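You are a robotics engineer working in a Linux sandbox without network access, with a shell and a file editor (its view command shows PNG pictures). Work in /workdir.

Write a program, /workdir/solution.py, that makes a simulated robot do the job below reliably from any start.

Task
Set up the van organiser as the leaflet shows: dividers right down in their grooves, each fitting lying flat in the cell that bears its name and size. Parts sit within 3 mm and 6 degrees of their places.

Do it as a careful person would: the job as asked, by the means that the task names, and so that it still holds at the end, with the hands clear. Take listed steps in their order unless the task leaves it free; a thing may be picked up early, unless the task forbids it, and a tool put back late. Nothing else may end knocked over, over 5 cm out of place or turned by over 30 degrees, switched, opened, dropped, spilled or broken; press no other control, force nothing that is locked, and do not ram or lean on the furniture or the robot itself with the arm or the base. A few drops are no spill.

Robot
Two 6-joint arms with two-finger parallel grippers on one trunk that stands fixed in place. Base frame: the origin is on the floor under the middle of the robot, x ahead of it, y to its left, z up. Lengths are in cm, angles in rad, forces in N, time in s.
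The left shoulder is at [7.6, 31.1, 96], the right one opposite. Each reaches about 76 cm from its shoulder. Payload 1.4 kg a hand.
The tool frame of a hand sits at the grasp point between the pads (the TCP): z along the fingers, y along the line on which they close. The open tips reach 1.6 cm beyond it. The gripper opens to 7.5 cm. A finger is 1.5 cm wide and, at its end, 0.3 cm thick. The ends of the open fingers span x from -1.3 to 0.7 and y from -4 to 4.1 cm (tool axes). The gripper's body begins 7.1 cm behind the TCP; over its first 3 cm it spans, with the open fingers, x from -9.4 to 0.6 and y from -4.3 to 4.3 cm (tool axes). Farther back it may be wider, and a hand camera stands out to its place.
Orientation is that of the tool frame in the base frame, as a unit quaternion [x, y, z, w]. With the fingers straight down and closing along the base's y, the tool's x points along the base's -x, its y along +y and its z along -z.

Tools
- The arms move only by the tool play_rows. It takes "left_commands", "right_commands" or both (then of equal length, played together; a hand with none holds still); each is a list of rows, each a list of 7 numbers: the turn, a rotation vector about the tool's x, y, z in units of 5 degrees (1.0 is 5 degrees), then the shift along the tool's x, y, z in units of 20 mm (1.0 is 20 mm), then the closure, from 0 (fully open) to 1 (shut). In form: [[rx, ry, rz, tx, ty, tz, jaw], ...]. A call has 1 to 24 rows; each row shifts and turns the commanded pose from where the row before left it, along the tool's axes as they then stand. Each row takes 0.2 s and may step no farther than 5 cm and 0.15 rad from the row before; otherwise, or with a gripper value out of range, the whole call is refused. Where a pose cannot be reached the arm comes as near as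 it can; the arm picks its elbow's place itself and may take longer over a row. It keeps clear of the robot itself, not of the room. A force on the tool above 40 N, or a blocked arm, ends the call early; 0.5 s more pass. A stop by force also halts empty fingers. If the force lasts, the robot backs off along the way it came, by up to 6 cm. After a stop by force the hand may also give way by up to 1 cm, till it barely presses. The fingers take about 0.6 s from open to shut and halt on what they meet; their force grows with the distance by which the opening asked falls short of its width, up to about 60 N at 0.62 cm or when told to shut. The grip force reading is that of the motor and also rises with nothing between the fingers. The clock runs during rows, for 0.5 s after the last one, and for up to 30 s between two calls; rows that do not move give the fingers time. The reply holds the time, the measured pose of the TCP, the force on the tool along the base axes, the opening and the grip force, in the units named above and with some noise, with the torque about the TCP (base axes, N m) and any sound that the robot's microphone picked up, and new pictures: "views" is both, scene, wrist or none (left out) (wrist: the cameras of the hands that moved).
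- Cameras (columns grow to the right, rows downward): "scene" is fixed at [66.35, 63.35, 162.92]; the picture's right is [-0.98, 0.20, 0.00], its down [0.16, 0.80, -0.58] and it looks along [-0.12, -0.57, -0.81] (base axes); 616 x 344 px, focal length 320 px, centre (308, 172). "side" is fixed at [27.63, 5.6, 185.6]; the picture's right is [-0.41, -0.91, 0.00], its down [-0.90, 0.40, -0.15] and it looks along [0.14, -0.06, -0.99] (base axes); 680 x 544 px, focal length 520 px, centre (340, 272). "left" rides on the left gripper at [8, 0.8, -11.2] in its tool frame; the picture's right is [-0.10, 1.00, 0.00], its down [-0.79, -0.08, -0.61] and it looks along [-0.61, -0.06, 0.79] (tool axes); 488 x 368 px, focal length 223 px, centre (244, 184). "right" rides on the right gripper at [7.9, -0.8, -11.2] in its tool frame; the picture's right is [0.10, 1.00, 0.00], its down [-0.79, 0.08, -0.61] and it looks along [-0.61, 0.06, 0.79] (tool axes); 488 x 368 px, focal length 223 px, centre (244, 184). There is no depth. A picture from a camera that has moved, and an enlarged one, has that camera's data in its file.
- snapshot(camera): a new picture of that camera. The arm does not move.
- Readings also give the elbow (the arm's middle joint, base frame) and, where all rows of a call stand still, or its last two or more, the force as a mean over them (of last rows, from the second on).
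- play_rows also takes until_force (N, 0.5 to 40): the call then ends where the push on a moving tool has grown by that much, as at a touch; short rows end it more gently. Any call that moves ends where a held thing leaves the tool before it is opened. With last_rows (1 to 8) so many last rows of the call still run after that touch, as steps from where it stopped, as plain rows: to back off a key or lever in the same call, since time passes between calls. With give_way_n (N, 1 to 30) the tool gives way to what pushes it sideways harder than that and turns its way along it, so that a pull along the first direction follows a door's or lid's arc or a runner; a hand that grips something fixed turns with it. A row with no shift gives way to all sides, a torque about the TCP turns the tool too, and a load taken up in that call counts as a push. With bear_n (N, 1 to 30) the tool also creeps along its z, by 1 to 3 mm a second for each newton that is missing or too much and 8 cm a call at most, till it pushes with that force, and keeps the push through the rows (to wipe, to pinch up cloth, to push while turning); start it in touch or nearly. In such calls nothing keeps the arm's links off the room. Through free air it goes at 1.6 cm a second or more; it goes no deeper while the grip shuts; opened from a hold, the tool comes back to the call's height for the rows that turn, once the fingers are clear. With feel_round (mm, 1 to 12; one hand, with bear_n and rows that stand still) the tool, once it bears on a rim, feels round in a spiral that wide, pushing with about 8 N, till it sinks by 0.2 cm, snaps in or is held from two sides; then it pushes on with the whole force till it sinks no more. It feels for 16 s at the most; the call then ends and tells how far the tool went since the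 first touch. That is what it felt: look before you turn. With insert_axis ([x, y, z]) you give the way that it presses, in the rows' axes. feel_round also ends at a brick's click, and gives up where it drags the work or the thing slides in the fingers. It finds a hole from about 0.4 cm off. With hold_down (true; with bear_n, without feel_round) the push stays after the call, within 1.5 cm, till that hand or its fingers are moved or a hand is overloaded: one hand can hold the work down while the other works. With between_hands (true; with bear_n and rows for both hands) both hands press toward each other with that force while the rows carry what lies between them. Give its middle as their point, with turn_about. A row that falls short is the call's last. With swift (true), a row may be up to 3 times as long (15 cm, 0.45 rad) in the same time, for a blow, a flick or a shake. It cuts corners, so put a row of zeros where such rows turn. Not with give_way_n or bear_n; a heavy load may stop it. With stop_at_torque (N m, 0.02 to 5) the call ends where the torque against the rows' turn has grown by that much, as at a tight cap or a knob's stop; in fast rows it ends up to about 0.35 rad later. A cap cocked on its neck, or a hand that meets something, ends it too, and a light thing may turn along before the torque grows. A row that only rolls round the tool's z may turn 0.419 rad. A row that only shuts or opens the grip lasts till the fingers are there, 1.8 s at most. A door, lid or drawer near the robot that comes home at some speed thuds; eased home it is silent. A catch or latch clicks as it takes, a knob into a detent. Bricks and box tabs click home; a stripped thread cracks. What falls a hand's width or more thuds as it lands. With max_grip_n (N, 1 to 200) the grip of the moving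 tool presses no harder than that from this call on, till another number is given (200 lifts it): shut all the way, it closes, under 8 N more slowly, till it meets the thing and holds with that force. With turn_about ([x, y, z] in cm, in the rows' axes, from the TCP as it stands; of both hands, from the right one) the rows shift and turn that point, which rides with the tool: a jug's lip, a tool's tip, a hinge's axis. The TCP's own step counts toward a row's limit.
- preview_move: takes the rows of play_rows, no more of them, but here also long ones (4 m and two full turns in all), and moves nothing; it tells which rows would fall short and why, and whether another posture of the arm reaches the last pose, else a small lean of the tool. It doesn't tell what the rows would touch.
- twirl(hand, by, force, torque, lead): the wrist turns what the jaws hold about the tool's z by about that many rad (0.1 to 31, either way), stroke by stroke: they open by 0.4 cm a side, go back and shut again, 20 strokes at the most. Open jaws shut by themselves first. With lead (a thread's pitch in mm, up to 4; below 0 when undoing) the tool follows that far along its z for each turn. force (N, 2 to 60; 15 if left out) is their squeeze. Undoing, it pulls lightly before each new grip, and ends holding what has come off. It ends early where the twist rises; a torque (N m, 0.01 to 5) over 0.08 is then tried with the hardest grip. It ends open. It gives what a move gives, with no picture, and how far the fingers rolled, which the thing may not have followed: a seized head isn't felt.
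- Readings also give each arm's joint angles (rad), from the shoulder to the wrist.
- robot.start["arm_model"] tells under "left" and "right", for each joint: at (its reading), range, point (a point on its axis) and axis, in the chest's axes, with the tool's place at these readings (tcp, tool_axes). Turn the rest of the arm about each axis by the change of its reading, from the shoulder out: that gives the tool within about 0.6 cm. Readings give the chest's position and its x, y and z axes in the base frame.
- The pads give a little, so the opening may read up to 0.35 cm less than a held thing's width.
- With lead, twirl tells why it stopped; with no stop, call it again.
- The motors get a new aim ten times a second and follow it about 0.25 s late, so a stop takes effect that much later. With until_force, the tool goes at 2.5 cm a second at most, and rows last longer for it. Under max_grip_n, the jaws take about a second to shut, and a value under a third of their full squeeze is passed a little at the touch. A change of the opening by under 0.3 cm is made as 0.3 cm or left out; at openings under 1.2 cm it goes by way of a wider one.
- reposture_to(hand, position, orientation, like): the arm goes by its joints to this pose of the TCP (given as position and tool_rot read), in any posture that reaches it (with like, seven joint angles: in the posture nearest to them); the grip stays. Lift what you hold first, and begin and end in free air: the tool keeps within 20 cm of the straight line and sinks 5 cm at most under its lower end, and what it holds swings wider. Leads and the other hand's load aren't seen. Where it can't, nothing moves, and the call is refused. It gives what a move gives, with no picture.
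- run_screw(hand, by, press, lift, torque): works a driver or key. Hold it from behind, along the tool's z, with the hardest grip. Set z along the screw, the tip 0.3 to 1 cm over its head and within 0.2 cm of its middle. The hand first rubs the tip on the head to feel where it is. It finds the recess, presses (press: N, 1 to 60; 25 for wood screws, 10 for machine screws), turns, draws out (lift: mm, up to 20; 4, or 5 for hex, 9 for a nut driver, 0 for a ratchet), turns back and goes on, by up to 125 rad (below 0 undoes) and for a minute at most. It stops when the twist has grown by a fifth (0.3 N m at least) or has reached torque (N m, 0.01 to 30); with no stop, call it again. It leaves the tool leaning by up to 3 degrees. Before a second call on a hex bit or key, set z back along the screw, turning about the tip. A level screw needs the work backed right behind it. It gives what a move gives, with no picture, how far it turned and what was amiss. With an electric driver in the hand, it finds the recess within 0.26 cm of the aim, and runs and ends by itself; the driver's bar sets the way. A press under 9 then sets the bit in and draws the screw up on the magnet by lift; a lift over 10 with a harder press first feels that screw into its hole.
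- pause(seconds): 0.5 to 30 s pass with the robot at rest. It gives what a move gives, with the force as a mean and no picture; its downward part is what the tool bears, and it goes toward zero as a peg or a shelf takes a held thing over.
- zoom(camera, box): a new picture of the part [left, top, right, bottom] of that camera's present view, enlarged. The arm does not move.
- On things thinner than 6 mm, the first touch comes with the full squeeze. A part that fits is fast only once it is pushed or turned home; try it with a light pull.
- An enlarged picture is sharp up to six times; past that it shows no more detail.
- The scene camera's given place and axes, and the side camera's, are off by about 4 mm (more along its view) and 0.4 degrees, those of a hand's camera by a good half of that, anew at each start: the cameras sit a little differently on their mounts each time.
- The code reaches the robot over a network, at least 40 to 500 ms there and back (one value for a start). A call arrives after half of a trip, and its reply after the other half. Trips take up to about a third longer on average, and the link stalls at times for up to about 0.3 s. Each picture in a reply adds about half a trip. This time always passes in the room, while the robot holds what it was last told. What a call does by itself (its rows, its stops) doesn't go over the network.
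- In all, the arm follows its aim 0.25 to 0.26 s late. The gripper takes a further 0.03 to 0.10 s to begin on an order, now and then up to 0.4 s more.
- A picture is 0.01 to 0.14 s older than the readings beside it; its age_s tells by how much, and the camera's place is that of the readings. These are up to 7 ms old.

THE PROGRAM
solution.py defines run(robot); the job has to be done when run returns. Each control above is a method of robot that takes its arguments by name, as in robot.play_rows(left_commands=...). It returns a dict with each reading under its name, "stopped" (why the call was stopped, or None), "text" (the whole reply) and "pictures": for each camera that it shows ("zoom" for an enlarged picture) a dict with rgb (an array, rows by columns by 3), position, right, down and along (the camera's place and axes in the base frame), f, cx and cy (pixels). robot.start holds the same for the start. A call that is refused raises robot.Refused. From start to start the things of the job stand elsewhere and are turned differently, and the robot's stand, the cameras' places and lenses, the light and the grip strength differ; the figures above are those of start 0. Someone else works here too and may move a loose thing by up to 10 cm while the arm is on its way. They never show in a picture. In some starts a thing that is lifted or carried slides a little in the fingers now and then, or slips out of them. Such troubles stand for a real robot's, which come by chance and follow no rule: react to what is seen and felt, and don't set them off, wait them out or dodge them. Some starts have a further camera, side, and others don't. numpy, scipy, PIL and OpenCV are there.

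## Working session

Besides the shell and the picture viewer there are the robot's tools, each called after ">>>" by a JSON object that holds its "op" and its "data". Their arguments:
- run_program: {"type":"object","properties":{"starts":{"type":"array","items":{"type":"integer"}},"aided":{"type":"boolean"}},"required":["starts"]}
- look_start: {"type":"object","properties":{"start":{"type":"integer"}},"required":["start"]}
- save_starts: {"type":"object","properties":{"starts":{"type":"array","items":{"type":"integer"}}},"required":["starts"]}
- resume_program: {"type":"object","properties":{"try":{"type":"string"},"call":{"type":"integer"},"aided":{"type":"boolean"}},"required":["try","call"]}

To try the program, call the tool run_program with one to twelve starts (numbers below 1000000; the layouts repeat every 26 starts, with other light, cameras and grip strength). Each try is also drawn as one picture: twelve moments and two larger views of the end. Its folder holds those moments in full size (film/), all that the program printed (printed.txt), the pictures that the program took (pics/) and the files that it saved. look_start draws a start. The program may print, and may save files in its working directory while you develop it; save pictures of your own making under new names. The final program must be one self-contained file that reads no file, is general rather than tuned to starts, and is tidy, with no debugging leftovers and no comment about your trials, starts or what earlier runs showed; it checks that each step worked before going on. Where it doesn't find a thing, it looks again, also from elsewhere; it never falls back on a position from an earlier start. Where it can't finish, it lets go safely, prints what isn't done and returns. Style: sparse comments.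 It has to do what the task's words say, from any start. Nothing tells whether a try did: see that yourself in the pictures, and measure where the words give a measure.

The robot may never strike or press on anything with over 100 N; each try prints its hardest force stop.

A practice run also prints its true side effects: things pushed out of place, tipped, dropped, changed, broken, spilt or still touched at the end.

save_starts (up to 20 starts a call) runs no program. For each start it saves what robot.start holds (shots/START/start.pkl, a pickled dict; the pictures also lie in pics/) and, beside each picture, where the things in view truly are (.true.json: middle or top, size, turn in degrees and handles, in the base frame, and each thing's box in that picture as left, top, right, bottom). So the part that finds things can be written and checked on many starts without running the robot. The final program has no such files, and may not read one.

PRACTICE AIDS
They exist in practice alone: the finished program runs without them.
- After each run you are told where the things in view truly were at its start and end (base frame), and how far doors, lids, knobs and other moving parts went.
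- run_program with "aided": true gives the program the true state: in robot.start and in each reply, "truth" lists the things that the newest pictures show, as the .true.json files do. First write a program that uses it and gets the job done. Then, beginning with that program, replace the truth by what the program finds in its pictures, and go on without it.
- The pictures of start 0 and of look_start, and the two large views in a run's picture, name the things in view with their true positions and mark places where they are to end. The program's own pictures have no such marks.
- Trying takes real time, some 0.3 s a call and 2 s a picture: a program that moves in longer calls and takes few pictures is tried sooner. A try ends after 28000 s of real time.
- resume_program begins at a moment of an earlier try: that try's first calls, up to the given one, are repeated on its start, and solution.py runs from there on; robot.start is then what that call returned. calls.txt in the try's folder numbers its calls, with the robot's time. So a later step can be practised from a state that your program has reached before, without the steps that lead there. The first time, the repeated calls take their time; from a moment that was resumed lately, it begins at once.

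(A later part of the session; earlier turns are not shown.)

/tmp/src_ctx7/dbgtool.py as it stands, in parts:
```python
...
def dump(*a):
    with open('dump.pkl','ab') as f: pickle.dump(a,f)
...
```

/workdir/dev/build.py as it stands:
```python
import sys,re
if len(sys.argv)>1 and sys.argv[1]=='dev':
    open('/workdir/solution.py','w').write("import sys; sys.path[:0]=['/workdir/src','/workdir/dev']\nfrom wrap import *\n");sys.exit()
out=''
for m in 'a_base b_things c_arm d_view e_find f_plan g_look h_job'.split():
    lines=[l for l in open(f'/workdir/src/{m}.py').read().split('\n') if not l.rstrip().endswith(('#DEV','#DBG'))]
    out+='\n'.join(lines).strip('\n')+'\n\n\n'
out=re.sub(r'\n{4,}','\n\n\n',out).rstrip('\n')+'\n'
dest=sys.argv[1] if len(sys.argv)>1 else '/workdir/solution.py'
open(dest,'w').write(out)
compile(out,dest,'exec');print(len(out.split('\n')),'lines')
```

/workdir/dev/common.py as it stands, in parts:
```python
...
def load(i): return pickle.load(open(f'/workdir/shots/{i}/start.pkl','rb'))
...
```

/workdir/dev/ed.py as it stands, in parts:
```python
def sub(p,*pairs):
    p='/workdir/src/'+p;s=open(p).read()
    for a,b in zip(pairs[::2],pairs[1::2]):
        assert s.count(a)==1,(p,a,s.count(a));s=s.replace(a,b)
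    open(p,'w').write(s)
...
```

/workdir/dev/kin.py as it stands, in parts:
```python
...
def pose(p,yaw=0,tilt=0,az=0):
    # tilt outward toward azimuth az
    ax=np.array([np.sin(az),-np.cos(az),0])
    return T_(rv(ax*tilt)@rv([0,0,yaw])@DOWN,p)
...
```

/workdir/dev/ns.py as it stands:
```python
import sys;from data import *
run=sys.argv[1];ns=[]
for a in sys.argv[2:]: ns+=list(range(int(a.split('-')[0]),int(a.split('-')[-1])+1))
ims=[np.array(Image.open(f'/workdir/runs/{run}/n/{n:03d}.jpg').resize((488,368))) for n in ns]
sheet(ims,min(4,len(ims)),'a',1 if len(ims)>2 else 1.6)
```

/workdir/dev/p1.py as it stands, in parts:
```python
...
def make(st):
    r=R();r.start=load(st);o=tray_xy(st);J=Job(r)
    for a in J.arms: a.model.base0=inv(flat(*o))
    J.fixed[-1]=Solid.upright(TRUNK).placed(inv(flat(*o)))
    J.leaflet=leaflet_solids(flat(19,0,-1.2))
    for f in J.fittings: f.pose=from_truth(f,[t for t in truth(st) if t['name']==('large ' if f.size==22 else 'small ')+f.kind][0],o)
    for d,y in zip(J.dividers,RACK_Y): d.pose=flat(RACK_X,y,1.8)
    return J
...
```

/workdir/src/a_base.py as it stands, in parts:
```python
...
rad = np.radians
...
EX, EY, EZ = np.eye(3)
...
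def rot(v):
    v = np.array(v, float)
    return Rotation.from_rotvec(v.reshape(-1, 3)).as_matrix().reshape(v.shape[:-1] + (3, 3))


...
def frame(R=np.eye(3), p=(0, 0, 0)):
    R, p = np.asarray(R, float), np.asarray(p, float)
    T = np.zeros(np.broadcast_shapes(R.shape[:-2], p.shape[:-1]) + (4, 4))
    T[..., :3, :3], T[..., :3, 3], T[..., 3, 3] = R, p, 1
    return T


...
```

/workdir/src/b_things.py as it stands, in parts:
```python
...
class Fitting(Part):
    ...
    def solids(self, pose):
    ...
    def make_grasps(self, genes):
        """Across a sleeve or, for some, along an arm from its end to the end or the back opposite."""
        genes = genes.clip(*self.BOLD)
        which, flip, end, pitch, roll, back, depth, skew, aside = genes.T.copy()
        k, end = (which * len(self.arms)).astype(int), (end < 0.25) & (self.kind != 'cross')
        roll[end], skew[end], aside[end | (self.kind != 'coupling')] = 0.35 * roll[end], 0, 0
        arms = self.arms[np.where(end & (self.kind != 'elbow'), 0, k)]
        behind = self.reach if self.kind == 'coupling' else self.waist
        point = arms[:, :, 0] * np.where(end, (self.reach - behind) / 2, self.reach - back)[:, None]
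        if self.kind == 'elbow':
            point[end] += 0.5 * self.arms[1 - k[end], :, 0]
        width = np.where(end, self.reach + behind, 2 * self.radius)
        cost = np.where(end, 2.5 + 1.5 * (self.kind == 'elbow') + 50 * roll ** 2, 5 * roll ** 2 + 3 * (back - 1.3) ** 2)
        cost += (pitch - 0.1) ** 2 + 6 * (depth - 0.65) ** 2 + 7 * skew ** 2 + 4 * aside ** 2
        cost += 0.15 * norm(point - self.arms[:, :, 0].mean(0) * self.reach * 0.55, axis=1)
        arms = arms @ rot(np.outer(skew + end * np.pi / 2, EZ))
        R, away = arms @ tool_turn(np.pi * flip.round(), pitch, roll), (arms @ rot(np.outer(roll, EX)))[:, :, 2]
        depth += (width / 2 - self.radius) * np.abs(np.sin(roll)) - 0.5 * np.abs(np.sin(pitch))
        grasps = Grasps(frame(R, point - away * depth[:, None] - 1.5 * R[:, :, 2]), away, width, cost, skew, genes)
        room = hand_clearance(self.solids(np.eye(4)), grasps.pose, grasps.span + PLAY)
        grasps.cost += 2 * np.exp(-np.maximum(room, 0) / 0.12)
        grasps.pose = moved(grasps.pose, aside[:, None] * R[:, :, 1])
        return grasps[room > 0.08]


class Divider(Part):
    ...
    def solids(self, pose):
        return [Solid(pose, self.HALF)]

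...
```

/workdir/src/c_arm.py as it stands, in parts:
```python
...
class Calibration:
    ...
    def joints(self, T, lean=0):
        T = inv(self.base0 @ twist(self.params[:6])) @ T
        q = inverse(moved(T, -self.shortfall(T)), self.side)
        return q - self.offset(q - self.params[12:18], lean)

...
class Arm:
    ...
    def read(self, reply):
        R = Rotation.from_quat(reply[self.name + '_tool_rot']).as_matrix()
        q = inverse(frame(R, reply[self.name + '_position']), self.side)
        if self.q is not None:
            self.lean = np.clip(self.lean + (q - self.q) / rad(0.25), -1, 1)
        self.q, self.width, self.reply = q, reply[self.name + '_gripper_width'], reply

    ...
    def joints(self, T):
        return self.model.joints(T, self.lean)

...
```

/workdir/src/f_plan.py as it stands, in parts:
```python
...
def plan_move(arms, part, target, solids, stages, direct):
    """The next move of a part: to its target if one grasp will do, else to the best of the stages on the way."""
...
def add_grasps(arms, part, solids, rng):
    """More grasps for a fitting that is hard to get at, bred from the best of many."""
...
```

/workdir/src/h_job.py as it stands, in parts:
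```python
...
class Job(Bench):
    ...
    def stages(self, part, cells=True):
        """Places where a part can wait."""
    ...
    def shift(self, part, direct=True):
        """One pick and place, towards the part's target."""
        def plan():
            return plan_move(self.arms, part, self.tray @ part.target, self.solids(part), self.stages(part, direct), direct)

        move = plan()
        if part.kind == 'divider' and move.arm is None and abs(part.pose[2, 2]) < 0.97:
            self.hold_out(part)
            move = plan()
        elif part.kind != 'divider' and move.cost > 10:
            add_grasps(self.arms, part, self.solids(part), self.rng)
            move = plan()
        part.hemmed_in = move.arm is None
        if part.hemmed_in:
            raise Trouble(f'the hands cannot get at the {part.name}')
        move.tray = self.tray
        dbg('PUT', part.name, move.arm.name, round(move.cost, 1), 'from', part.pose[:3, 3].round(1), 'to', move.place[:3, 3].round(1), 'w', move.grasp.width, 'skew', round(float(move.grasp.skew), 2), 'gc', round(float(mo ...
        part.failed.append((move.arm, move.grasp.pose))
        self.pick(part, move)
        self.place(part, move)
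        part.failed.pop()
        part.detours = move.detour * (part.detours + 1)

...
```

```bash
cd /workdir && for r in $(ls -d runs/*_start13 runs/*_start39 runs/*_start65 runs/*_start143 runs/*_start117); do echo == $r; [ -f $r/log.txt ] && grep -n "elbow 15\|small elbow" $r/log.txt | head -12; done; cat dev/wrap.py
```

```text
== runs/021_start13
383:    cover elbow 15 0.853 0.172
442:    cover elbow 15 0.826 0.175
539:    155 inspect elbow 15 0.84 d [ 1.8  0.8  0.   0.  -0.   0.3] ERR [ 4.  -2.5 -0.4] yaw 0.0 tilt 0/0
540:TROUBLE elbow 15 the hands cannot get at the elbow 15
542:    156 inspect elbow 15 0.81 d [-0.8  1.6 -3.   1.8 -1.3 -1.3] ERR [ 3.7 -0.9 -3.5] yaw -1.2 tilt 2/0
543:TROUBLE elbow 15 the hands cannot get at the elbow 15
545:    157 inspect elbow 15 0.92 d [-0.4 -2.6  3.1 -1.8  1.3  1.1] ERR [ 2.3 -2.8 -0.3] yaw -0.2 tilt 0/0
546:TROUBLE elbow 15 the hands cannot get at the elbow 15
548:    158 inspect elbow 15 0.85 d [ 2.   1.2 -0.  -0.   0.   0.2] ERR [ 4.7 -2.8 -0.4] yaw -0.0 tilt 0/0
549:TROUBLE elbow 15 the hands cannot get at the elbow 15
551:    159 inspect elbow 15 0.83 d [-1.   1.3 -2.4  1.7 -0.8 -1.1] ERR [ 4.1 -1.2 -2.9] yaw -1.1 tilt 2/0
552:TROUBLE elbow 15 the hands cannot get at the elbow 15
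== runs/026_start39
395:    117 inspect elbow 15 0.89 d [ 2.2 -0.1 -0.  -0.1  0.  -2.4] ERR [ 2.3 -2.  -0.3] yaw 0.0 tilt 0/0
396:PUT elbow 15 right 18.6 from [ 17.8 -34.8  -0.2] to [-15.    7.9   1. ] w 4.552 z [ 0.71 -0.36 -0.61] 1421.3
398:    118 home elbow 15 0.89 d [ 2.3  2.   0.1 -0.3 -0.2  0. ] ERR [ 5.3 -1.4 -0.1] yaw 0.1 tilt 0/0
400:    119 home elbow 15 0.85 d [ 2.2  0.2  0.3 -0.3 -0.5  0.1] ERR [ 7.4 -2.3  0.4] yaw 0.2 tilt 1/0
401:TROUBLE elbow 15 the elbow 15 lies differently
403:    120 inspect elbow 15 0.79 d [-5.3 -2.  -0.4  0.6  0.6 -0.1] ERR [ 1.8 -1.4 -0.3] yaw 0.1 tilt 0/0
404:PUT elbow 15 right 21.3 from [ 17.8 -34.8  -0.2] to [-15.2   4.    1. ] w 4.552 z [ 0.71 -0.36 -0.6 ] 1452.8
406:    121 home elbow 15 0.83 d [ 3.2  1.3  0.2 -0.3 -0.3  0. ] ERR [ 5.2 -1.8 -0. ] yaw 0.1 tilt 0/0
408:    122 home elbow 15 0.84 d [ 1.7  0.1 -0.2 -0.3  0.1 -0.4] ERR [ 6.5 -2.6 -0.2] yaw -0.3 tilt 1/0
409:TROUBLE elbow 15 the elbow 15 lies differently
411:    123 inspect elbow 15 0.93 d [-3.9 -1.7  0.1  0.6  0.2  0.3] ERR [ 2.4 -2.1 -0.3] yaw 0.0 tilt 0/0
412:PUT elbow 15 right 27.0 from [ 17.8 -34.8  -0.2] to [-14.4 -18.5   1. ] w 4.552 z [ 0.71 -0.36 -0.6 ] 1482.4
== runs/027_start65
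432:    133 inspect elbow 15 0.85 d [-0.5 -0.5 -0.  -0.1  0.  -0.8] ERR [ 0.7 -1.4 -0.4] yaw -0.1 tilt 0/0
433:PUT elbow 15 right 14.8 from [ 17.7 -34.8  -0.2] to [-15.2   9.    1. ] w 1.93 skew -0.9 gc 8.0 z [ 0.77  0.14 -0.62] 1572.8
435:    134 home elbow 15 0.66 d [ 0.1 -0.6 -0.  -0.1 -0.   0.8] ERR [ 0.8 -1.8 -0.4] yaw 0.7 tilt 0/0
437:    135 home elbow 15 0.61 d [ 0.7  0.4  0.1  0.3 -0.3 -0.2] ERR [ 1.5 -1.9 -0.3] yaw 0.5 tilt 0/0
440:TROUBLE elbow 15 the elbow 15 was missed
442:    136 inspect elbow 15 0.72 d [ 0.7  1.1 -0.  -0.2  0.4 -0.6] ERR [ 1.5 -1.3 -0.3] yaw -0.1 tilt 0/0
444:    137 inspect elbow 15 0.78 d [ 1.7  2.2 -2.5  1.5 -1.8 -1.5] ERR [ 3.6 -0.4 -2.8] yaw -1.5 tilt 2/0
446:    138 inspect elbow 15 0.86 d [-1.7 -3.1  2.7 -1.5  1.8  1.2] ERR [ 0.9 -2.  -0.4] yaw -0.3 tilt 0/0
447:PUT elbow 15 right 17.4 from [ 17.8 -34.8  -0.2] to [-15.2  16.    1. ] w 1.93 skew -0.58 gc 6.0 z [ 0.75  0.38 -0.55] 1624.5
449:    139 home elbow 15 0.59 d [ 0.4  0.1 -0.1  0.9 -0.2 -0.4] ERR [ 1.2 -2.2 -0.6] yaw -0.7 tilt 1/0
451:    140 home elbow 15 0.65 d [-0.3  1.3 -0.2  0.3  0.2  0.1] ERR [ 1.6 -0.9 -0.9] yaw -0.6 tilt 1/0
455:    141 grip elbow 15 0.39 d [-0.   0.8 -0.4  1.8 -0.1  0. ] ERR [-7.7  1.5 -0.3] yaw -5.8 tilt 1/2
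== runs/028_start117
== runs/029_start143
411:    124 inspect elbow 15 0.87 d [ 1.  -0.9 -0.  -0.1  0.1 -1. ] ERR [ 1.8 -2.1 -0.3] yaw -0.1 tilt 0/0
412:PUT elbow 15 right 15.7 from [ 17.8 -34.8  -0.2] to [ -5.  -27.1   1. ] w 1.93 skew -0.86 gc 7.6 z [ 0.77  0.18 -0.62] 1684.0
414:    125 home elbow 15 0.62 d [-0.1  0.7 -0.1  0.8 -0.3 -0.3] ERR [ 2.  -1.5 -0.5] yaw -0.4 tilt 1/0
416:    126 home elbow 15 0.70 d [-0.7 -0.6 -0.2  0.4  0.1 -0. ] ERR [ 1.2 -1.6 -0.8] yaw -0.4 tilt 1/0
419:TROUBLE elbow 15 the elbow 15 was missed
421:MOVED small elbow [ 18.1 -36.5  -0.2] -> [ 20.9 -35.9  -0.2] 0 -122.0
422:    127 inspect elbow 15 0.74 d [23.8 23.  -2.5  0.5  0.1 -2.7] ERR [ 4.5  0.  -2.9] yaw -1.1 tilt 2/0
424:    128 inspect elbow 15 0.81 d [ 0.4  0.4 -0.3 -0.3 -1.  -0.3] ERR [ 5.   0.1 -2.8] yaw -1.4 tilt 2/0
425:TROUBLE elbow 15 the hands cannot get at the elbow 15
427:    129 inspect elbow 15 0.91 d [-1.2 -3.   2.5 -1.4  1.1  1.3] ERR [ 2.7 -1.6 -0.3] yaw -0.1 tilt 0/0
428:PUT elbow 15 right 16.3 from [ 20.7 -34.2  -0.2] to [-15.   -0.1   1. ] w 1.93 skew -0.52 gc 4.9 z [ 0.81  0.28 -0.52] 1751.5
430:    130 home elbow 15 0.67 d [-0.3  0.2 -0.1  0.2  0.   0.9] ERR [ 2.8 -1.2 -0.5] yaw 0.8 tilt 0/0
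== runs/040_start39
397:    117 inspect elbow 15 0.90 d [ 2.4 -0.1 -0.  -0.1  0.  -3.4] ERR [ 2.  -2.  -0.4] yaw -0.0 tilt 0/0
398:PUT elbow 15 right 16.0 from [ 17.8 -34.8  -0.2] to [-15.2  -3.    1. ] w 1.93 skew -0.84 gc 7.6 z [ 0.76  0.19 -0.62] 1493.8
400:    118 home elbow 15 0.67 d [ 1.4  2.1 -0.   0.8 -0.4 -0.5] ERR [ 4.2 -1.  -0.5] yaw -0.5 tilt 1/0
402:    119 home elbow 15 0.62 d [-3.  -2.1 -0.4  0.4  0.4  0.4] ERR [ 0.7 -1.2 -1.1] yaw -0.1 tilt 1/0
405:TROUBLE elbow 15 the elbow 15 was missed
407:MOVED small elbow [ 18.1 -36.5  -0.2] -> [ 20.3 -35.2  -0.2] 0 -91.0
408:    120 inspect elbow 15 0.84 d [ 7.8 14.   0.2 -1.2  0.2 28.5] ERR [ 0.7 -1.3 -0.3] yaw -0.4 tilt 0/0
409:TROUBLE elbow 15 the hands cannot get at the elbow 15
411:    121 inspect elbow 15 0.81 d [ 1.1  0.3 -0.  -0.   0.   0. ] ERR [ 1.8 -1.1 -0.3] yaw -0.4 tilt 0/0
412:TROUBLE elbow 15 the hands cannot get at the elbow 15
414:    122 inspect elbow 15 0.92 d [-0.3 -0.8 -0.  -0.  -0.  -0.1] ERR [ 1.5 -1.9 -0.3] yaw -0.6 tilt 0/0
415:TROUBLE elbow 15 the hands cannot get at the elbow 15
import sys,builtins,os; sys.path[:0]=['/workdir/src','/workdir/dev']
from dbgtool import *
from h_job import *
S={'n':0,'o':None}
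def tname(f): return 'yellow divider' if f.kind=='divider' else ('large ' if f.size==22 else 'small ')+f.kind
def terr(f,P,T):
    if not T or S['o'] is None: return ''
    m=apply(P,f.middle[None])[0];ts=[t for t in T if t['name']==tname(f)]
    if not ts: return 'not in truth'
    t=min(ts,key=lambda t:norm(np.array(t['centre'])-S['o']-m));c=m-(np.array(t['centre'])-S['o']);tr=[u for u in T if u['name']=='van organiser'];J=S['job'];w=''
    if tr and J.in_tray(P): dt=J.tray[:2,3]-(np.array(tr[0]['centre'])-S['o'])[:2];w=' tray %s %.1f/%.0f'%((dt*10).round(1),np.degrees(np.arctan2(J.tray[1,0],J.tray[0,0])),tr[0]['yaw']+90)
    per={'cross':90,'coupling':180,'divider':180}.get(f.kind,360)
    R=P[:3,:3]@rot(-EZ*np.pi/2*(f.kind in('tee','elbow','divider')))
    y=(np.degrees(np.arctan2(R[1,0],R[0,0]))-t['yaw']+per/2)%per-per/2
    return 'ERR %s yaw %.1f tilt %.0f/%s'%((c*10).round(1),y,np.degrees(abs(np.arcsin(P[2,0])) if f.kind=='coupling' else np.arccos(min(1,P[2,2]))),t['tilt'])+w
def note(tag,v,f,P,share,others):
    S['n']+=1;d=untwist(inv(f.pose)@P)*[10,10,10,57,57,57]
    dbg('   ',S['n'],tag,f.name,'%.2f'%share,'d',d.round(1),terr(f,P,v.truth))
    im=v.rgb.copy()
    for Q,col in ((f.pose,(0,0,255)),(P,(255,0,0))):
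        pts,uv,n,k=edges_in_view(v,f.edges(Q,v.eye),others)
        for u in uv: cv2.circle(im,tuple(int(x) for x in (u-.5)*8),7,col,-1,cv2.LINE_AA,3)
    cv2.putText(im,'%d %s %s %.2f'%(S['n'],tag,f.name,share),(4,16),0,.55,(255,255,255),2)
    os.makedirs('n',exist_ok=True);Image.fromarray(im.clip(0,255).astype(np.uint8)).save('n/%03d.jpg'%S['n'],quality=88)
    dump('note',v.picture,v.pose,v.mount,v.width,v.truth,S['n'],tag,f.name,f.pose,P,share,[(p.name,p.pose) for p in S['job'].parts if p is not f])
builtins.note=note
_i=Job.__init__
def init(self,robot):
    _i(self,robot);S['job']=self
    o=inv(self.arms[0].model.base0)[:3,3];S['o']=np.array([round((o[0]-1.3)/5)*5+1.3,round((o[1]-2)/5)*5+2,73.2])
    dv=[t for t in robot.start.get('truth',[]) if 'div' in t['name']]
    if dv: S['o'][0]=dv[0]['centre'][0]+8.5;S['o'][1]=min([(t['centre'][1]-y for t in dv[:1] for y in RACK_Y)][0],key=lambda y:abs(y-S['o'][1]))
    dbg('origin',S['o'],o)
Job.__init__=init
def truly(job,arm):
    T=arm.reply.get('truth')
    if not T or not arm.load: return ''
    arm.carry();return terr(arm.load,arm.load.pose,T)
builtins.truly=truly

LAST={}
def watch_truth(T):
    """Logs things that moved without being held."""
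    if not T: return
    J=S['job'];held=[tname(a.load) for a in J.arms if a.load]
    for name in {t['name'] for t in T}:
        ts=[t for t in T if t['name']==name]
        if 'div' in name: continue
        c=np.array(ts[0]['centre'])
        if name in LAST and name not in held and norm(c-LAST[name][0])>0.35 and not LAST[name][1]: dbg('MOVED',name,LAST[name][0]-S['o'],'->',c-S['o'],ts[0].get('tilt'),ts[0].get('yaw'))
        LAST[name]=c,name in held
builtins.watch_truth=watch_truth
import h_job
h_job.PATIENCE=3400
_d=builtins.dbg
def dbg2(*a):
    _d(*a)
    if str(a[0]).startswith('TROUBLE'):
        S['t']=S.get('t',0)+1
        if S['t']>16: h_job.PATIENCE=0
builtins.dbg=dbg2

import json
if os.path.exists('/workdir/dev/inject.py'): exec(open('/workdir/dev/inject.py').read())
```

```bash
cd /workdir && cat > dev/x1.py <<'E'
import glob,re
rows=[]
for f in sorted(glob.glob('/workdir/runs/*/log.txt')):
    L=open(f).read().split('\n')
    for i,l in enumerate(L):
        m=re.match(r'PUT (\w+ \d+) (\w+) ([\d.]+) from (\[.*?\]) to (\[.*?\]) w ([\d.]+) skew (-?[\d.]+) gc ([\d.]+) z (\[.*?\])',l)
        if m and (abs(float(m[7]))>0.05 or float(m[3])>11):
            j=i+1;res=[]
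            while j<len(L) and not L[j].startswith(('PUT','DONE')):
                if L[j].startswith(('TROUBLE','MOVED','LOST')) or L[j].strip().startswith('shut'): res.append(L[j].strip()[:60])
                j+=1
            rows.append((abs(float(m[7])),f.split('/')[-2],m[1],m[2],m[3],m[4],m[6],m[7],m[9],res[:3]))
for r in sorted(rows): print(*r[1:])
E
python3 dev/x1.py | cut -c1-260; python3 dev/ns.py 040_start39 117-120
```

```text
029_start134 elbow 15 right 12.6 [ 15.1 -36.    1.1] 4.552 0.0 [ 0.81 -0.08 -0.58] ['shut 4.3 4.552 [-0.5  0.5  0.8  0.1 -0.3  0.1]', 'TROUBLE placing elbow 15 the elbow 15 has slid in the finger']
029_start146 coupling 15 left 11.9 [20.6 34.9 -0.2] 5.594 0.0 [ 0.74 -0.22 -0.64] ['shut 5.49 5.594 [-1.4  0.1 -1.  -0.4 -0.7  0.2]']
033_start155 elbow 15 right 11.4 [ 17.9 -27.9  -0.2] 4.552 0.0 [ 0.75 -0.15 -0.64] ['shut 4.25 4.552 [-1.   0.2 -0.4  0.  -0.  -0.3]']
029_start111 coupling 15 left 14.6 [18.7 32.6 -0.2] 1.93 0.02 [ 0.73 -0.28 -0.63] ['TROUBLE coupling 15 the hand met something']
040_start153 elbow 15 right 19.1 [ 23.9 -25.5  -0.2] 1.93 -0.02 [ 0.78 -0.14 -0.61] ['TROUBLE elbow 15 the hand met something']
029_start111 coupling 15 left 13.9 [18.6 32.5 -0.2] 1.93 -0.03 [ 0.72  0.19 -0.66] ['TROUBLE coupling 15 the hand met something']
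040_start153 elbow 15 right 16.4 [ 24.  -25.7  -0.2] 1.93 0.04 [ 0.79 -0.12 -0.6 ] ['TROUBLE elbow 15 the hand met something']
040_start153 elbow 15 right 22.8 [ 23.9 -25.6  -0.2] 1.93 -0.06 [ 0.79 -0.15 -0.6 ] ['shut 1.81 1.93 [ 4.1 -2.9  1.  -0.2  0.3  0.1]']
033_start156 coupling 15 left 13.6 [15.6 32.   0.4] 1.93 -0.07 [ 0.67 -0.09 -0.74] ['shut 1.77 1.93 [-2.4  0.4 -0.1  1.6 -0.7  0.1]', 'TROUBLE placing coupling 15 the coupling 15 has slid in the ']
027_start50 coupling 15 left 9.2 [19.  28.2 -0.2] 1.93 0.08 [ 0.77 -0.15 -0.62] ['shut 1.77 1.93 [-1.6  0.8 -1.4 -0.4 -0.2  0.3]']
029_start111 coupling 15 left 10.2 [18.6 32.5 -0.2] 1.93 0.08 [ 0.75  0.08 -0.66] ['TROUBLE coupling 15 the hand met something']
040_start153 elbow 22 left 9.0 [16.2 33.4  1.3] 2.596 -0.09 [ 0.78  0.22 -0.58] ['shut 2.45 2.596 [-1.6 -0.2 -1.3  0.   0.1  0. ]']
040_start157 elbow 22 left 9.8 [17.8 31.5 -0.4] 2.596 0.11 [ 0.75  0.2  -0.63] ['shut 2.48 2.596 [-0.2  0.1 -0.2  0.8  1.2 -0.2]']
027_start42 tee 15 right 6.6 [ 18.1 -35.7  -0.2] 1.93 0.13 [ 0.73 -0.25 -0.64] ['shut 1.78 1.93 [ 1.3 -0.1 -1.   0.1  0.8 -0. ]', 'TROUBLE placing tee 15 the tee 15 has slid in the fingers']
029_start135 elbow 15 right 24.8 [ 24.7 -32.3  -0.2] 1.93 0.14 [ 0.83 -0.08 -0.56] ['shut 1.79 1.93 [ 1.5  0.7 -2.   1.3  0.8 -1. ]']
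029_start111 coupling 15 left 11.1 [18.5 32.5 -0.2] 1.93 0.16 [ 0.74 -0.22 -0.64] ['TROUBLE coupling 15 the hand met something']
040_start153 elbow 15 right 18.8 [ 24.1 -25.4  -0.4] 1.93 0.17 [ 0.77 -0.12 -0.63] ['TROUBLE elbow 15 the elbow 15 lies differently']
029_start125 elbow 15 right 10.0 [ 16.5 -30.7  -0.2] 1.93 0.18 [ 0.75 -0.21 -0.63] ['shut 1.82 1.93 [-1.3  0.8 -0.2 -0.2 -0.9 -0. ]', 'TROUBLE placing elbow 15 the elbow 15 has slid in the finger']
029_start135 elbow 15 right 9.1 [ 19.  -24.7  -0.2] 1.93 0.19 [ 0.73  0.25 -0.63] ['MOVED small elbow [ 17.6 -26.1  -0.2] -> [ 23.2 -33.6  -0.2]', 'TROUBLE elbow 15 the elbow 15 has gone', 'TROUBLE elbow 15 the hands cannot get at the elbow 15']
027_start42 elbow 22 left 7.3 [16.  27.1  1.2] 2.596 -0.21 [ 0.73  0.43 -0.54] ['shut 2.48 2.596 [-1.7  1.   0.2 -0.1  0.2 -0. ]']
029_start133 elbow 15 right 11.4 [ 15.7 -27.7   0.6] 1.93 0.21 [ 0.59 -0.25 -0.77] ['shut 1.79 1.93 [ 0.7  0.5  0.9  0.2 -0.   0. ]']
029_start146 elbow 22 left 8.8 [16.  27.1  1.1] 2.596 -0.21 [ 0.74  0.37 -0.56] ['TROUBLE elbow 22 the hand met something']
033_start146 elbow 22 left 8.9 [16.  27.2  1.2] 2.596 -0.21 [ 0.73  0.38 -0.56] ['shut 2.52 2.596 [ 1.1  1.1 -0.5  0.5  1.   0.2]']
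029_start135 elbow 15 right 17.4 [ 24.6 -32.2  -0.2] 1.93 0.23 [ 0.82  0.02 -0.57] ['TROUBLE elbow 15 the hand met something']
029_start111 coupling 15 left 15.6 [18.8 32.6 -0.2] 1.93 -0.24 [ 0.73 -0.31 -0.61] ['shut 1.8 1.93 [-2.1  2.  -0.6  0.2  1.1  0.3]']
040_start183 elbow 22 left 10.2 [17.7 31.6 -0.3] 2.596 0.25 [ 0.72  0.31 -0.61] ['shut 2.46 2.596 [-1.  -0.5  0.3 -0.2 -0.9 -0.2]']
029_start152 tee 22 right 9.8 [ 15.1 -43.9   0.1] 2.596 0.26 [ 0.81  0.27 -0.53] ['shut 2.5 2.596 [-1.8 -0.8 -0.7  0.3 -0.9  0. ]']
029_start152 elbow 22 right 6.4 [ 3.3 -6.2  1.7] 2.596 0.28 [ 0.63  0.35 -0.69] ['shut 2.54 2.596 [-1.9  0.2 -0.3 -0.7  0.2  0.8]']
029_start152 elbow 22 right 7.3 [-14.   -7.3   1. ] 2.596 0.28 [ 0.67 -0.32 -0.67] ['shut 2.5 2.596 [ 0.3  2.2  0.8 -0.2 -0.   0.1]', 'TROUBLE placing elbow 22 the elbow 22 has slid in the finger']
029_start135 elbow 15 right 21.7 [ 24.6 -32.1  -0.2] 1.93 0.3 [ 0.82  0.09 -0.57] ['TROUBLE elbow 15 the elbow 15 lies differently', 'TROUBLE elbow 15 the hands cannot get at the elbow 15']
040_start153 elbow 15 right 22.0 [ 24.1 -25.4  -0.3] 1.93 0.34 [ 0.78 -0.15 -0.61] ['TROUBLE elbow 15 the elbow 15 lies differently']
033_start153 coupling 15 right 16.7 [ 11.6 -27.6   0.2] 1.93 0.35 [ 0.34 -0.62 -0.71] ['TROUBLE coupling 15 the coupling 15 has gone']
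040_start153 elbow 15 right 13.3 [ 23.8 -25.5  -0.2] 1.93 0.35 [ 0.77 -0.12 -0.62] ['TROUBLE elbow 15 the elbow 15 lies differently']
029_start111 coupling 15 left 8.0 [18.5 32.4 -0.2] 1.93 0.37 [ 0.77 -0.02 -0.64] ['TROUBLE coupling 15 the hand met something']
029_start152 elbow 22 left 7.0 [13.7 36.7  1.3] 2.596 0.43 [ 0.71 -0.34 -0.62] ['shut 2.98 2.596 [ 0.8 -0.4  0.6 -0.1 -0.6  0.1]', 'TROUBLE elbow 22 the elbow 22 was missed']
029_start152 elbow 22 right 3.9 [-14.1  -7.1   1.3] 2.596 0.43 [ 0.64 -0.47 -0.62] ['shut 2.92 2.596 [-1.5  0.9  0.4  0.2 -0.5  0.4]', 'TROUBLE elbow 22 the elbow 22 was missed']
029_start146 elbow 22 left 11.1 [16.  27.3  1.3] 2.596 -0.44 [ 0.79  0.28 -0.55] ['shut 2.46 2.596 [-1.8  0.5  0.  -0.4  0.5  0.6]', 'MOVED large tee [4.9 1.5 1.7] -> [4.2 0.3 1.7] 0 -91.0', 'MOVED large cross [ 4.7 12.   1.7] -> [ 4.3 10.7  1.7] 0 -1.']
033_start153 coupling 15 right 12.9 [ 11.7 -27.6   0.3] 1.93 0.45 [ 0.39 -0.56 -0.73] ['TROUBLE coupling 15 the coupling 15 has gone', 'TROUBLE coupling 15 the hands cannot get at the coupling 15']
029_start143 elbow 15 right 16.3 [ 20.7 -34.2  -0.2] 1.93 -0.52 [ 0.81  0.28 -0.52] ['shut 1.76 1.93 [-1.9 -1.1 -2.   0.9 -1.1 -0.3]']
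029_start152 tee 15 right 10.1 [ 18.7 -31.3  -0.2] 1.93 -0.52 [ 0.78  0.02 -0.63] ['shut 1.82 1.93 [-5.3 -0.1 -0.4  0.  -0.4  0.1]']
040_start153 elbow 15 right 17.0 [ 23.9 -25.6  -0.2] 1.93 0.57 [ 0.79  0.06 -0.61] ['TROUBLE elbow 15 the elbow 15 lies differently']
027_start65 elbow 15 right 17.4 [ 17.8 -34.8  -0.2] 1.93 -0.58 [ 0.75  0.38 -0.55] ['shut 1.76 1.93 [-3.3 -0.6 -0.8  0.1 -1.3 -0.3]']
029_start111 coupling 15 left 12.6 [18.6 32.4 -0.2] 1.93 0.6 [ 0.75  0.19 -0.64] ['TROUBLE coupling 15 the hand met something']
040_start153 elbow 15 right 22.5 [ 23.9 -25.6  -0.2] 1.93 0.67 [ 0.8   0.11 -0.59] ['TROUBLE elbow 15 the hand met something']
033_start153 coupling 15 right 17.7 [ 11.7 -27.7   0.3] 1.93 0.73 [ 0.47 -0.4  -0.79] ['TROUBLE coupling 15 the hand met something', 'MOVED small tee [  9.5 -28.9   1. ] -> [ 10.6 -29.2   1. ] 0']
040_start39 elbow 15 right 16.0 [ 17.8 -34.8  -0.2] 1.93 -0.84 [ 0.76  0.19 -0.62] ['shut 0.0 1.93 [ 0.3 -1.1 -0.9  0.4 -1.7  0. ]', 'TROUBLE elbow 15 the elbow 15 was missed', 'MOVED small elbow [ 18.1 -36.5  -0.2] -> [ 20.3 -35.2  -0.2]']
029_start143 elbow 15 right 15.7 [ 17.8 -34.8  -0.2] 1.93 -0.86 [ 0.77  0.18 -0.62] ['shut 0.0 1.93 [-0.5 -0.1 -0.3  0.1 -1.8 -0.2]', 'TROUBLE elbow 15 the elbow 15 was missed', 'MOVED small elbow [ 18.1 -36.5  -0.2] -> [ 20.9 -35.9  -0.2]']
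033_start153 coupling 15 right 19.8 [ 12.9 -28.    0.3] 1.93 0.87 [ 0.69 -0.42 -0.58] ['TROUBLE coupling 15 the coupling 15 has gone']
027_start65 elbow 15 right 14.8 [ 17.7 -34.8  -0.2] 1.93 -0.9 [ 0.77  0.14 -0.62] ['shut 2.81 1.93 [-1.2 -0.5  0.4 -0.1 -2.  -0.1]', 'TROUBLE elbow 15 the elbow 15 was missed']
```

View /workdir/view/a.png

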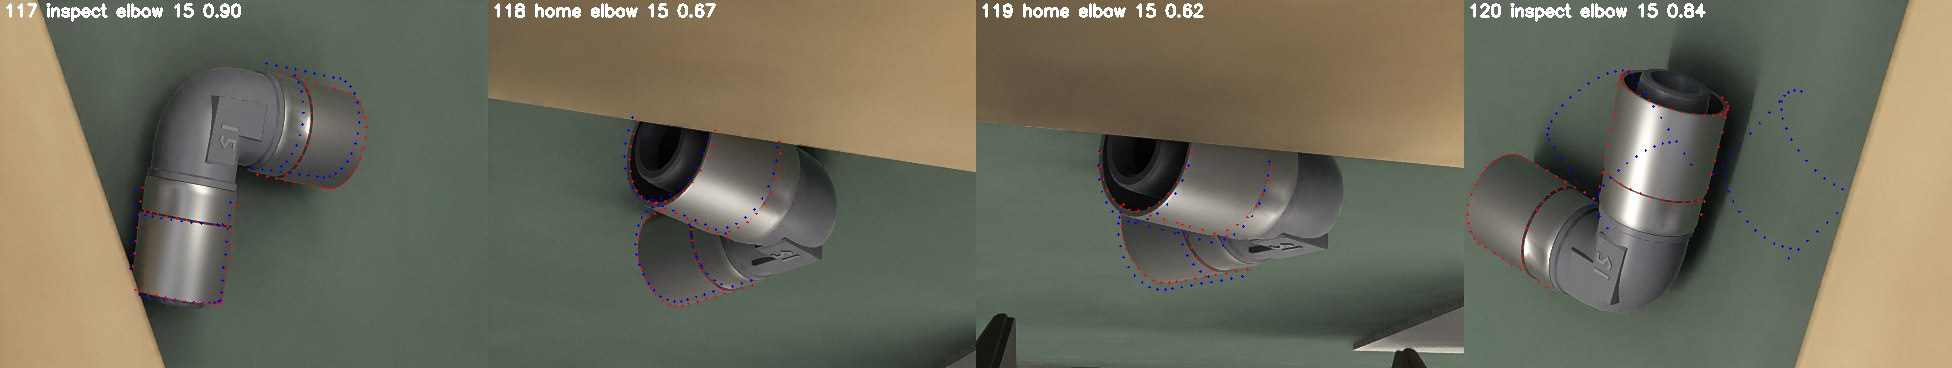

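```bash
cd /workdir && cat dev/ed.py; python3 - <<'E'
import sys; sys.path.insert(0,'dev')
from ed import sub
sub('b_things.py',"7 * skew ** 2 + 4 * aside ** 2","7 * skew ** 2 + 50 * skew ** 6 + 4 * aside ** 2")
E
grep -n "skew \*\* 2" src/b_things.py
cat > dev/x2.py <<'E'
from p1 import *
J=make(13);f=J.fittings[6];print(f.name,f.pose[:3,3],J.arms[1].shoulder)
for p in J.parts[:12]: p.pose=p.target
P0=f.pose.copy();G=f.grasps
for label,P in (('orig',P0),('squirted',frame(rot(EZ*rad(-1)),np.array([20.3,-35.2,-0.235])-rot(EZ*rad(-1))@f.middle))):
  for seed in range(3):
    f.pose=P;f.grasps=G;t=time.time()
    add_grasps(J.arms,f,J.solids(f),np.random.default_rng(seed))
    m=plan_move(J.arms,f,f.target,J.solids(f),J.stages(f),True)
    if m.arm is None: print(label,'none');continue
    T=P@m.grasp.pose
    print(label,round(m.cost,1),m.grasp.genes,T[:3,2],m.arm.joints(T),round(time.time()-t))
E
cd dev && python3 x2.py
```

```text
def sub(p,*pairs):
    p='/workdir/src/'+p;s=open(p).read()
    for a,b in zip(pairs[::2],pairs[1::2]):
        assert s.count(a)==1,(p,a,s.count(a));s=s.replace(a,b)
    open(p,'w').write(s)
def cut(p,a,b,new):
    p='/workdir/src/'+p;s=open(p).read();i=s.index(a);j=s.index(b,i+1) if b else len(s)
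    open(p,'w').write(s[:i]+new+s[j:])
259:        cost += (pitch - 0.1) ** 2 + 6 * (depth - 0.65) ** 2 + 7 * skew ** 2 + 50 * skew ** 6 + 4 * aside ** 2
elbow 15 [ 17.6  -34.63  -0.2 ] [-50.3 -32.   22.8]
orig 7.9 [ 0.17  0.1   0.41  0.89  0.11  1.4   0.18  0.3  -0.  ] [ 0.77 -0.11 -0.62] [-0.05  1.47  0.59  0.19  1.64  0.19] 4
orig 8.0 [0.05 0.17 0.98 0.89 0.09 1.49 0.22 0.38 0.32] [ 0.78 -0.05 -0.62] [-0.06  1.46  0.6   0.18  1.58  0.12] 4
orig 8.0 [ 0.12  0.16  0.65  0.89  0.1   1.56  0.16  0.4  -0.31] [ 0.78 -0.04 -0.63] [-0.06  1.46  0.6   0.18  1.56  0.11] 5
squirted 14.1 [ 0.61  0.05  0.02  0.89 -0.01  1.42  0.26 -0.07  0.37] [ 0.78 -0.02 -0.63] [-0.05  1.46  0.59  0.19  1.55 -0.02] 3
squirted 14.1 [ 0.74  0.34  0.24  0.89 -0.    1.2   0.3  -0.71  0.87] [ 0.78 -0.01 -0.63] [-0.05  1.47  0.58  0.2   1.54 -0.02] 4
squirted 14.1 [ 0.99  0.41  0.19  0.89 -0.    1.04  0.27  0.53 -0.06] [ 0.78 -0.01 -0.63] [-0.05  1.47  0.59  0.19  1.54 -0.02] 4
```

```bash
cd /workdir && cat src/e_find.py | sed -n 1,337p | grep -n "leaflet" ; sed -n '/^def find_leaflet/,/^def [a-z_]*(/p;/^def leaflet_solids/,/^$/p' src/e_find.py; grep -i "leaflet" runs/040_start39/printed.txt runs/040_start39/log.txt | head; python3 - <<'E'
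import json,glob
for f in glob.glob('/workdir/shots/13/pics/*scene*.true.json')+glob.glob('/workdir/shots/13/*scene*.true.json'):
    for t in json.load(open(f)): print(t)
E
```

```text
40:def find_leaflet(views):
41:    """The pose of the middle of the leaflet's front foot, or None."""
50:    dbg('leaflet', score[i], MAP_X[i], MAP_Y[i], np.degrees(yaws[which[i]]))  #DBG
54:def leaflet_solids(foot):
def find_leaflet(views):
    """The pose of the middle of the leaflet's front foot, or None."""
    image = from_above(views, [v.grey for v in views], TABLE[1, 2])
    yaws, kernels = rad(np.arange(-16, 17, 1.0)), []
    for yaw in yaws:
        u, v = np.meshgrid(np.arange(-11, 11.01, CELL), np.arange(-26, 26.01, CELL), indexing='ij')
        d = box_distance(np.stack([u, v], -1) @ rot(EZ * yaw)[:2, :2], np.array([[0, -21.5], [30, 21.5]]))
        kernels.append(np.where(d < 0, 1.0, -1.0) * (np.abs(d) < 1.2) * (u * np.cos(yaw) + v * np.sin(yaw) < 4))
    score, which = best_match(image, kernels)
    i = np.unravel_index(np.where(MAP_X > BOARD[1, 0], score, -1).argmax(), score.shape)
    dbg('leaflet', score[i], MAP_X[i], MAP_Y[i], np.degrees(yaws[which[i]]))  #DBG
    return flat(MAP_X[i], MAP_Y[i], TABLE[1, 2], yaws[which[i]]) if score[i] > 40 else None


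def leaflet_solids(foot):
def leaflet_solids(foot):
    lean = rad(20)
    face = foot @ frame(rot(EY * lean)) @ flat(1.2, 0, 15.5)
    return [Solid(face, (1.5, 21.9, 16)), Solid(foot @ flat(13, 0, 5), (9, 21.9, 5))]

runs/040_start39/log.txt:leaflet 105.324 21.5 -4.5 7.0
time_s
things
```

View /workdir/runs/040_start39/film.png

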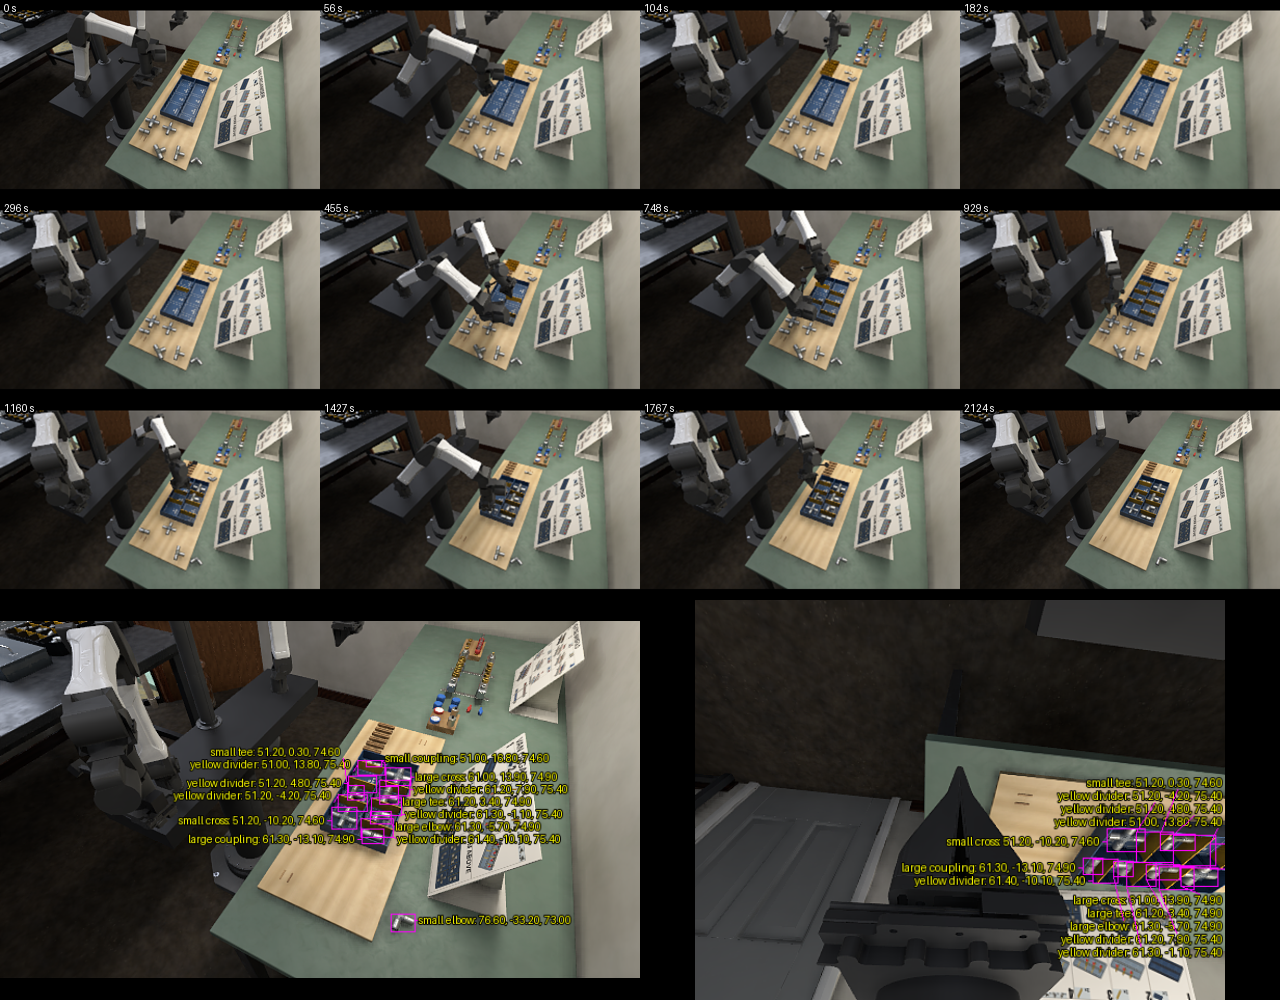

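```bash
cd /workdir && python3 - <<'E'
import sys; sys.path.insert(0,'dev')
from ed import sub
sub('h_job.py',"""        move = plan()
        if part.kind == 'divider' and move.arm is None""","""        dump('plan', self.parts.index(part), [p.pose for p in self.parts], self.tray, self.leaflet, self.fixed, [(a.model, a.q, a.lean) for a in self.arms], self.clock)  #DBG
        move = plan()
        if part.kind == 'divider' and move.arm is None""")
E
python3 dev/build.py dev; cat solution.py; df -h /workdir | tail -1; du -sh runs; nproc
```

```text
import sys; sys.path[:0]=['/workdir/src','/workdir/dev']
from wrap import *
/dev/vda        252G   31G   51G  38% /
28G	runs
2
```

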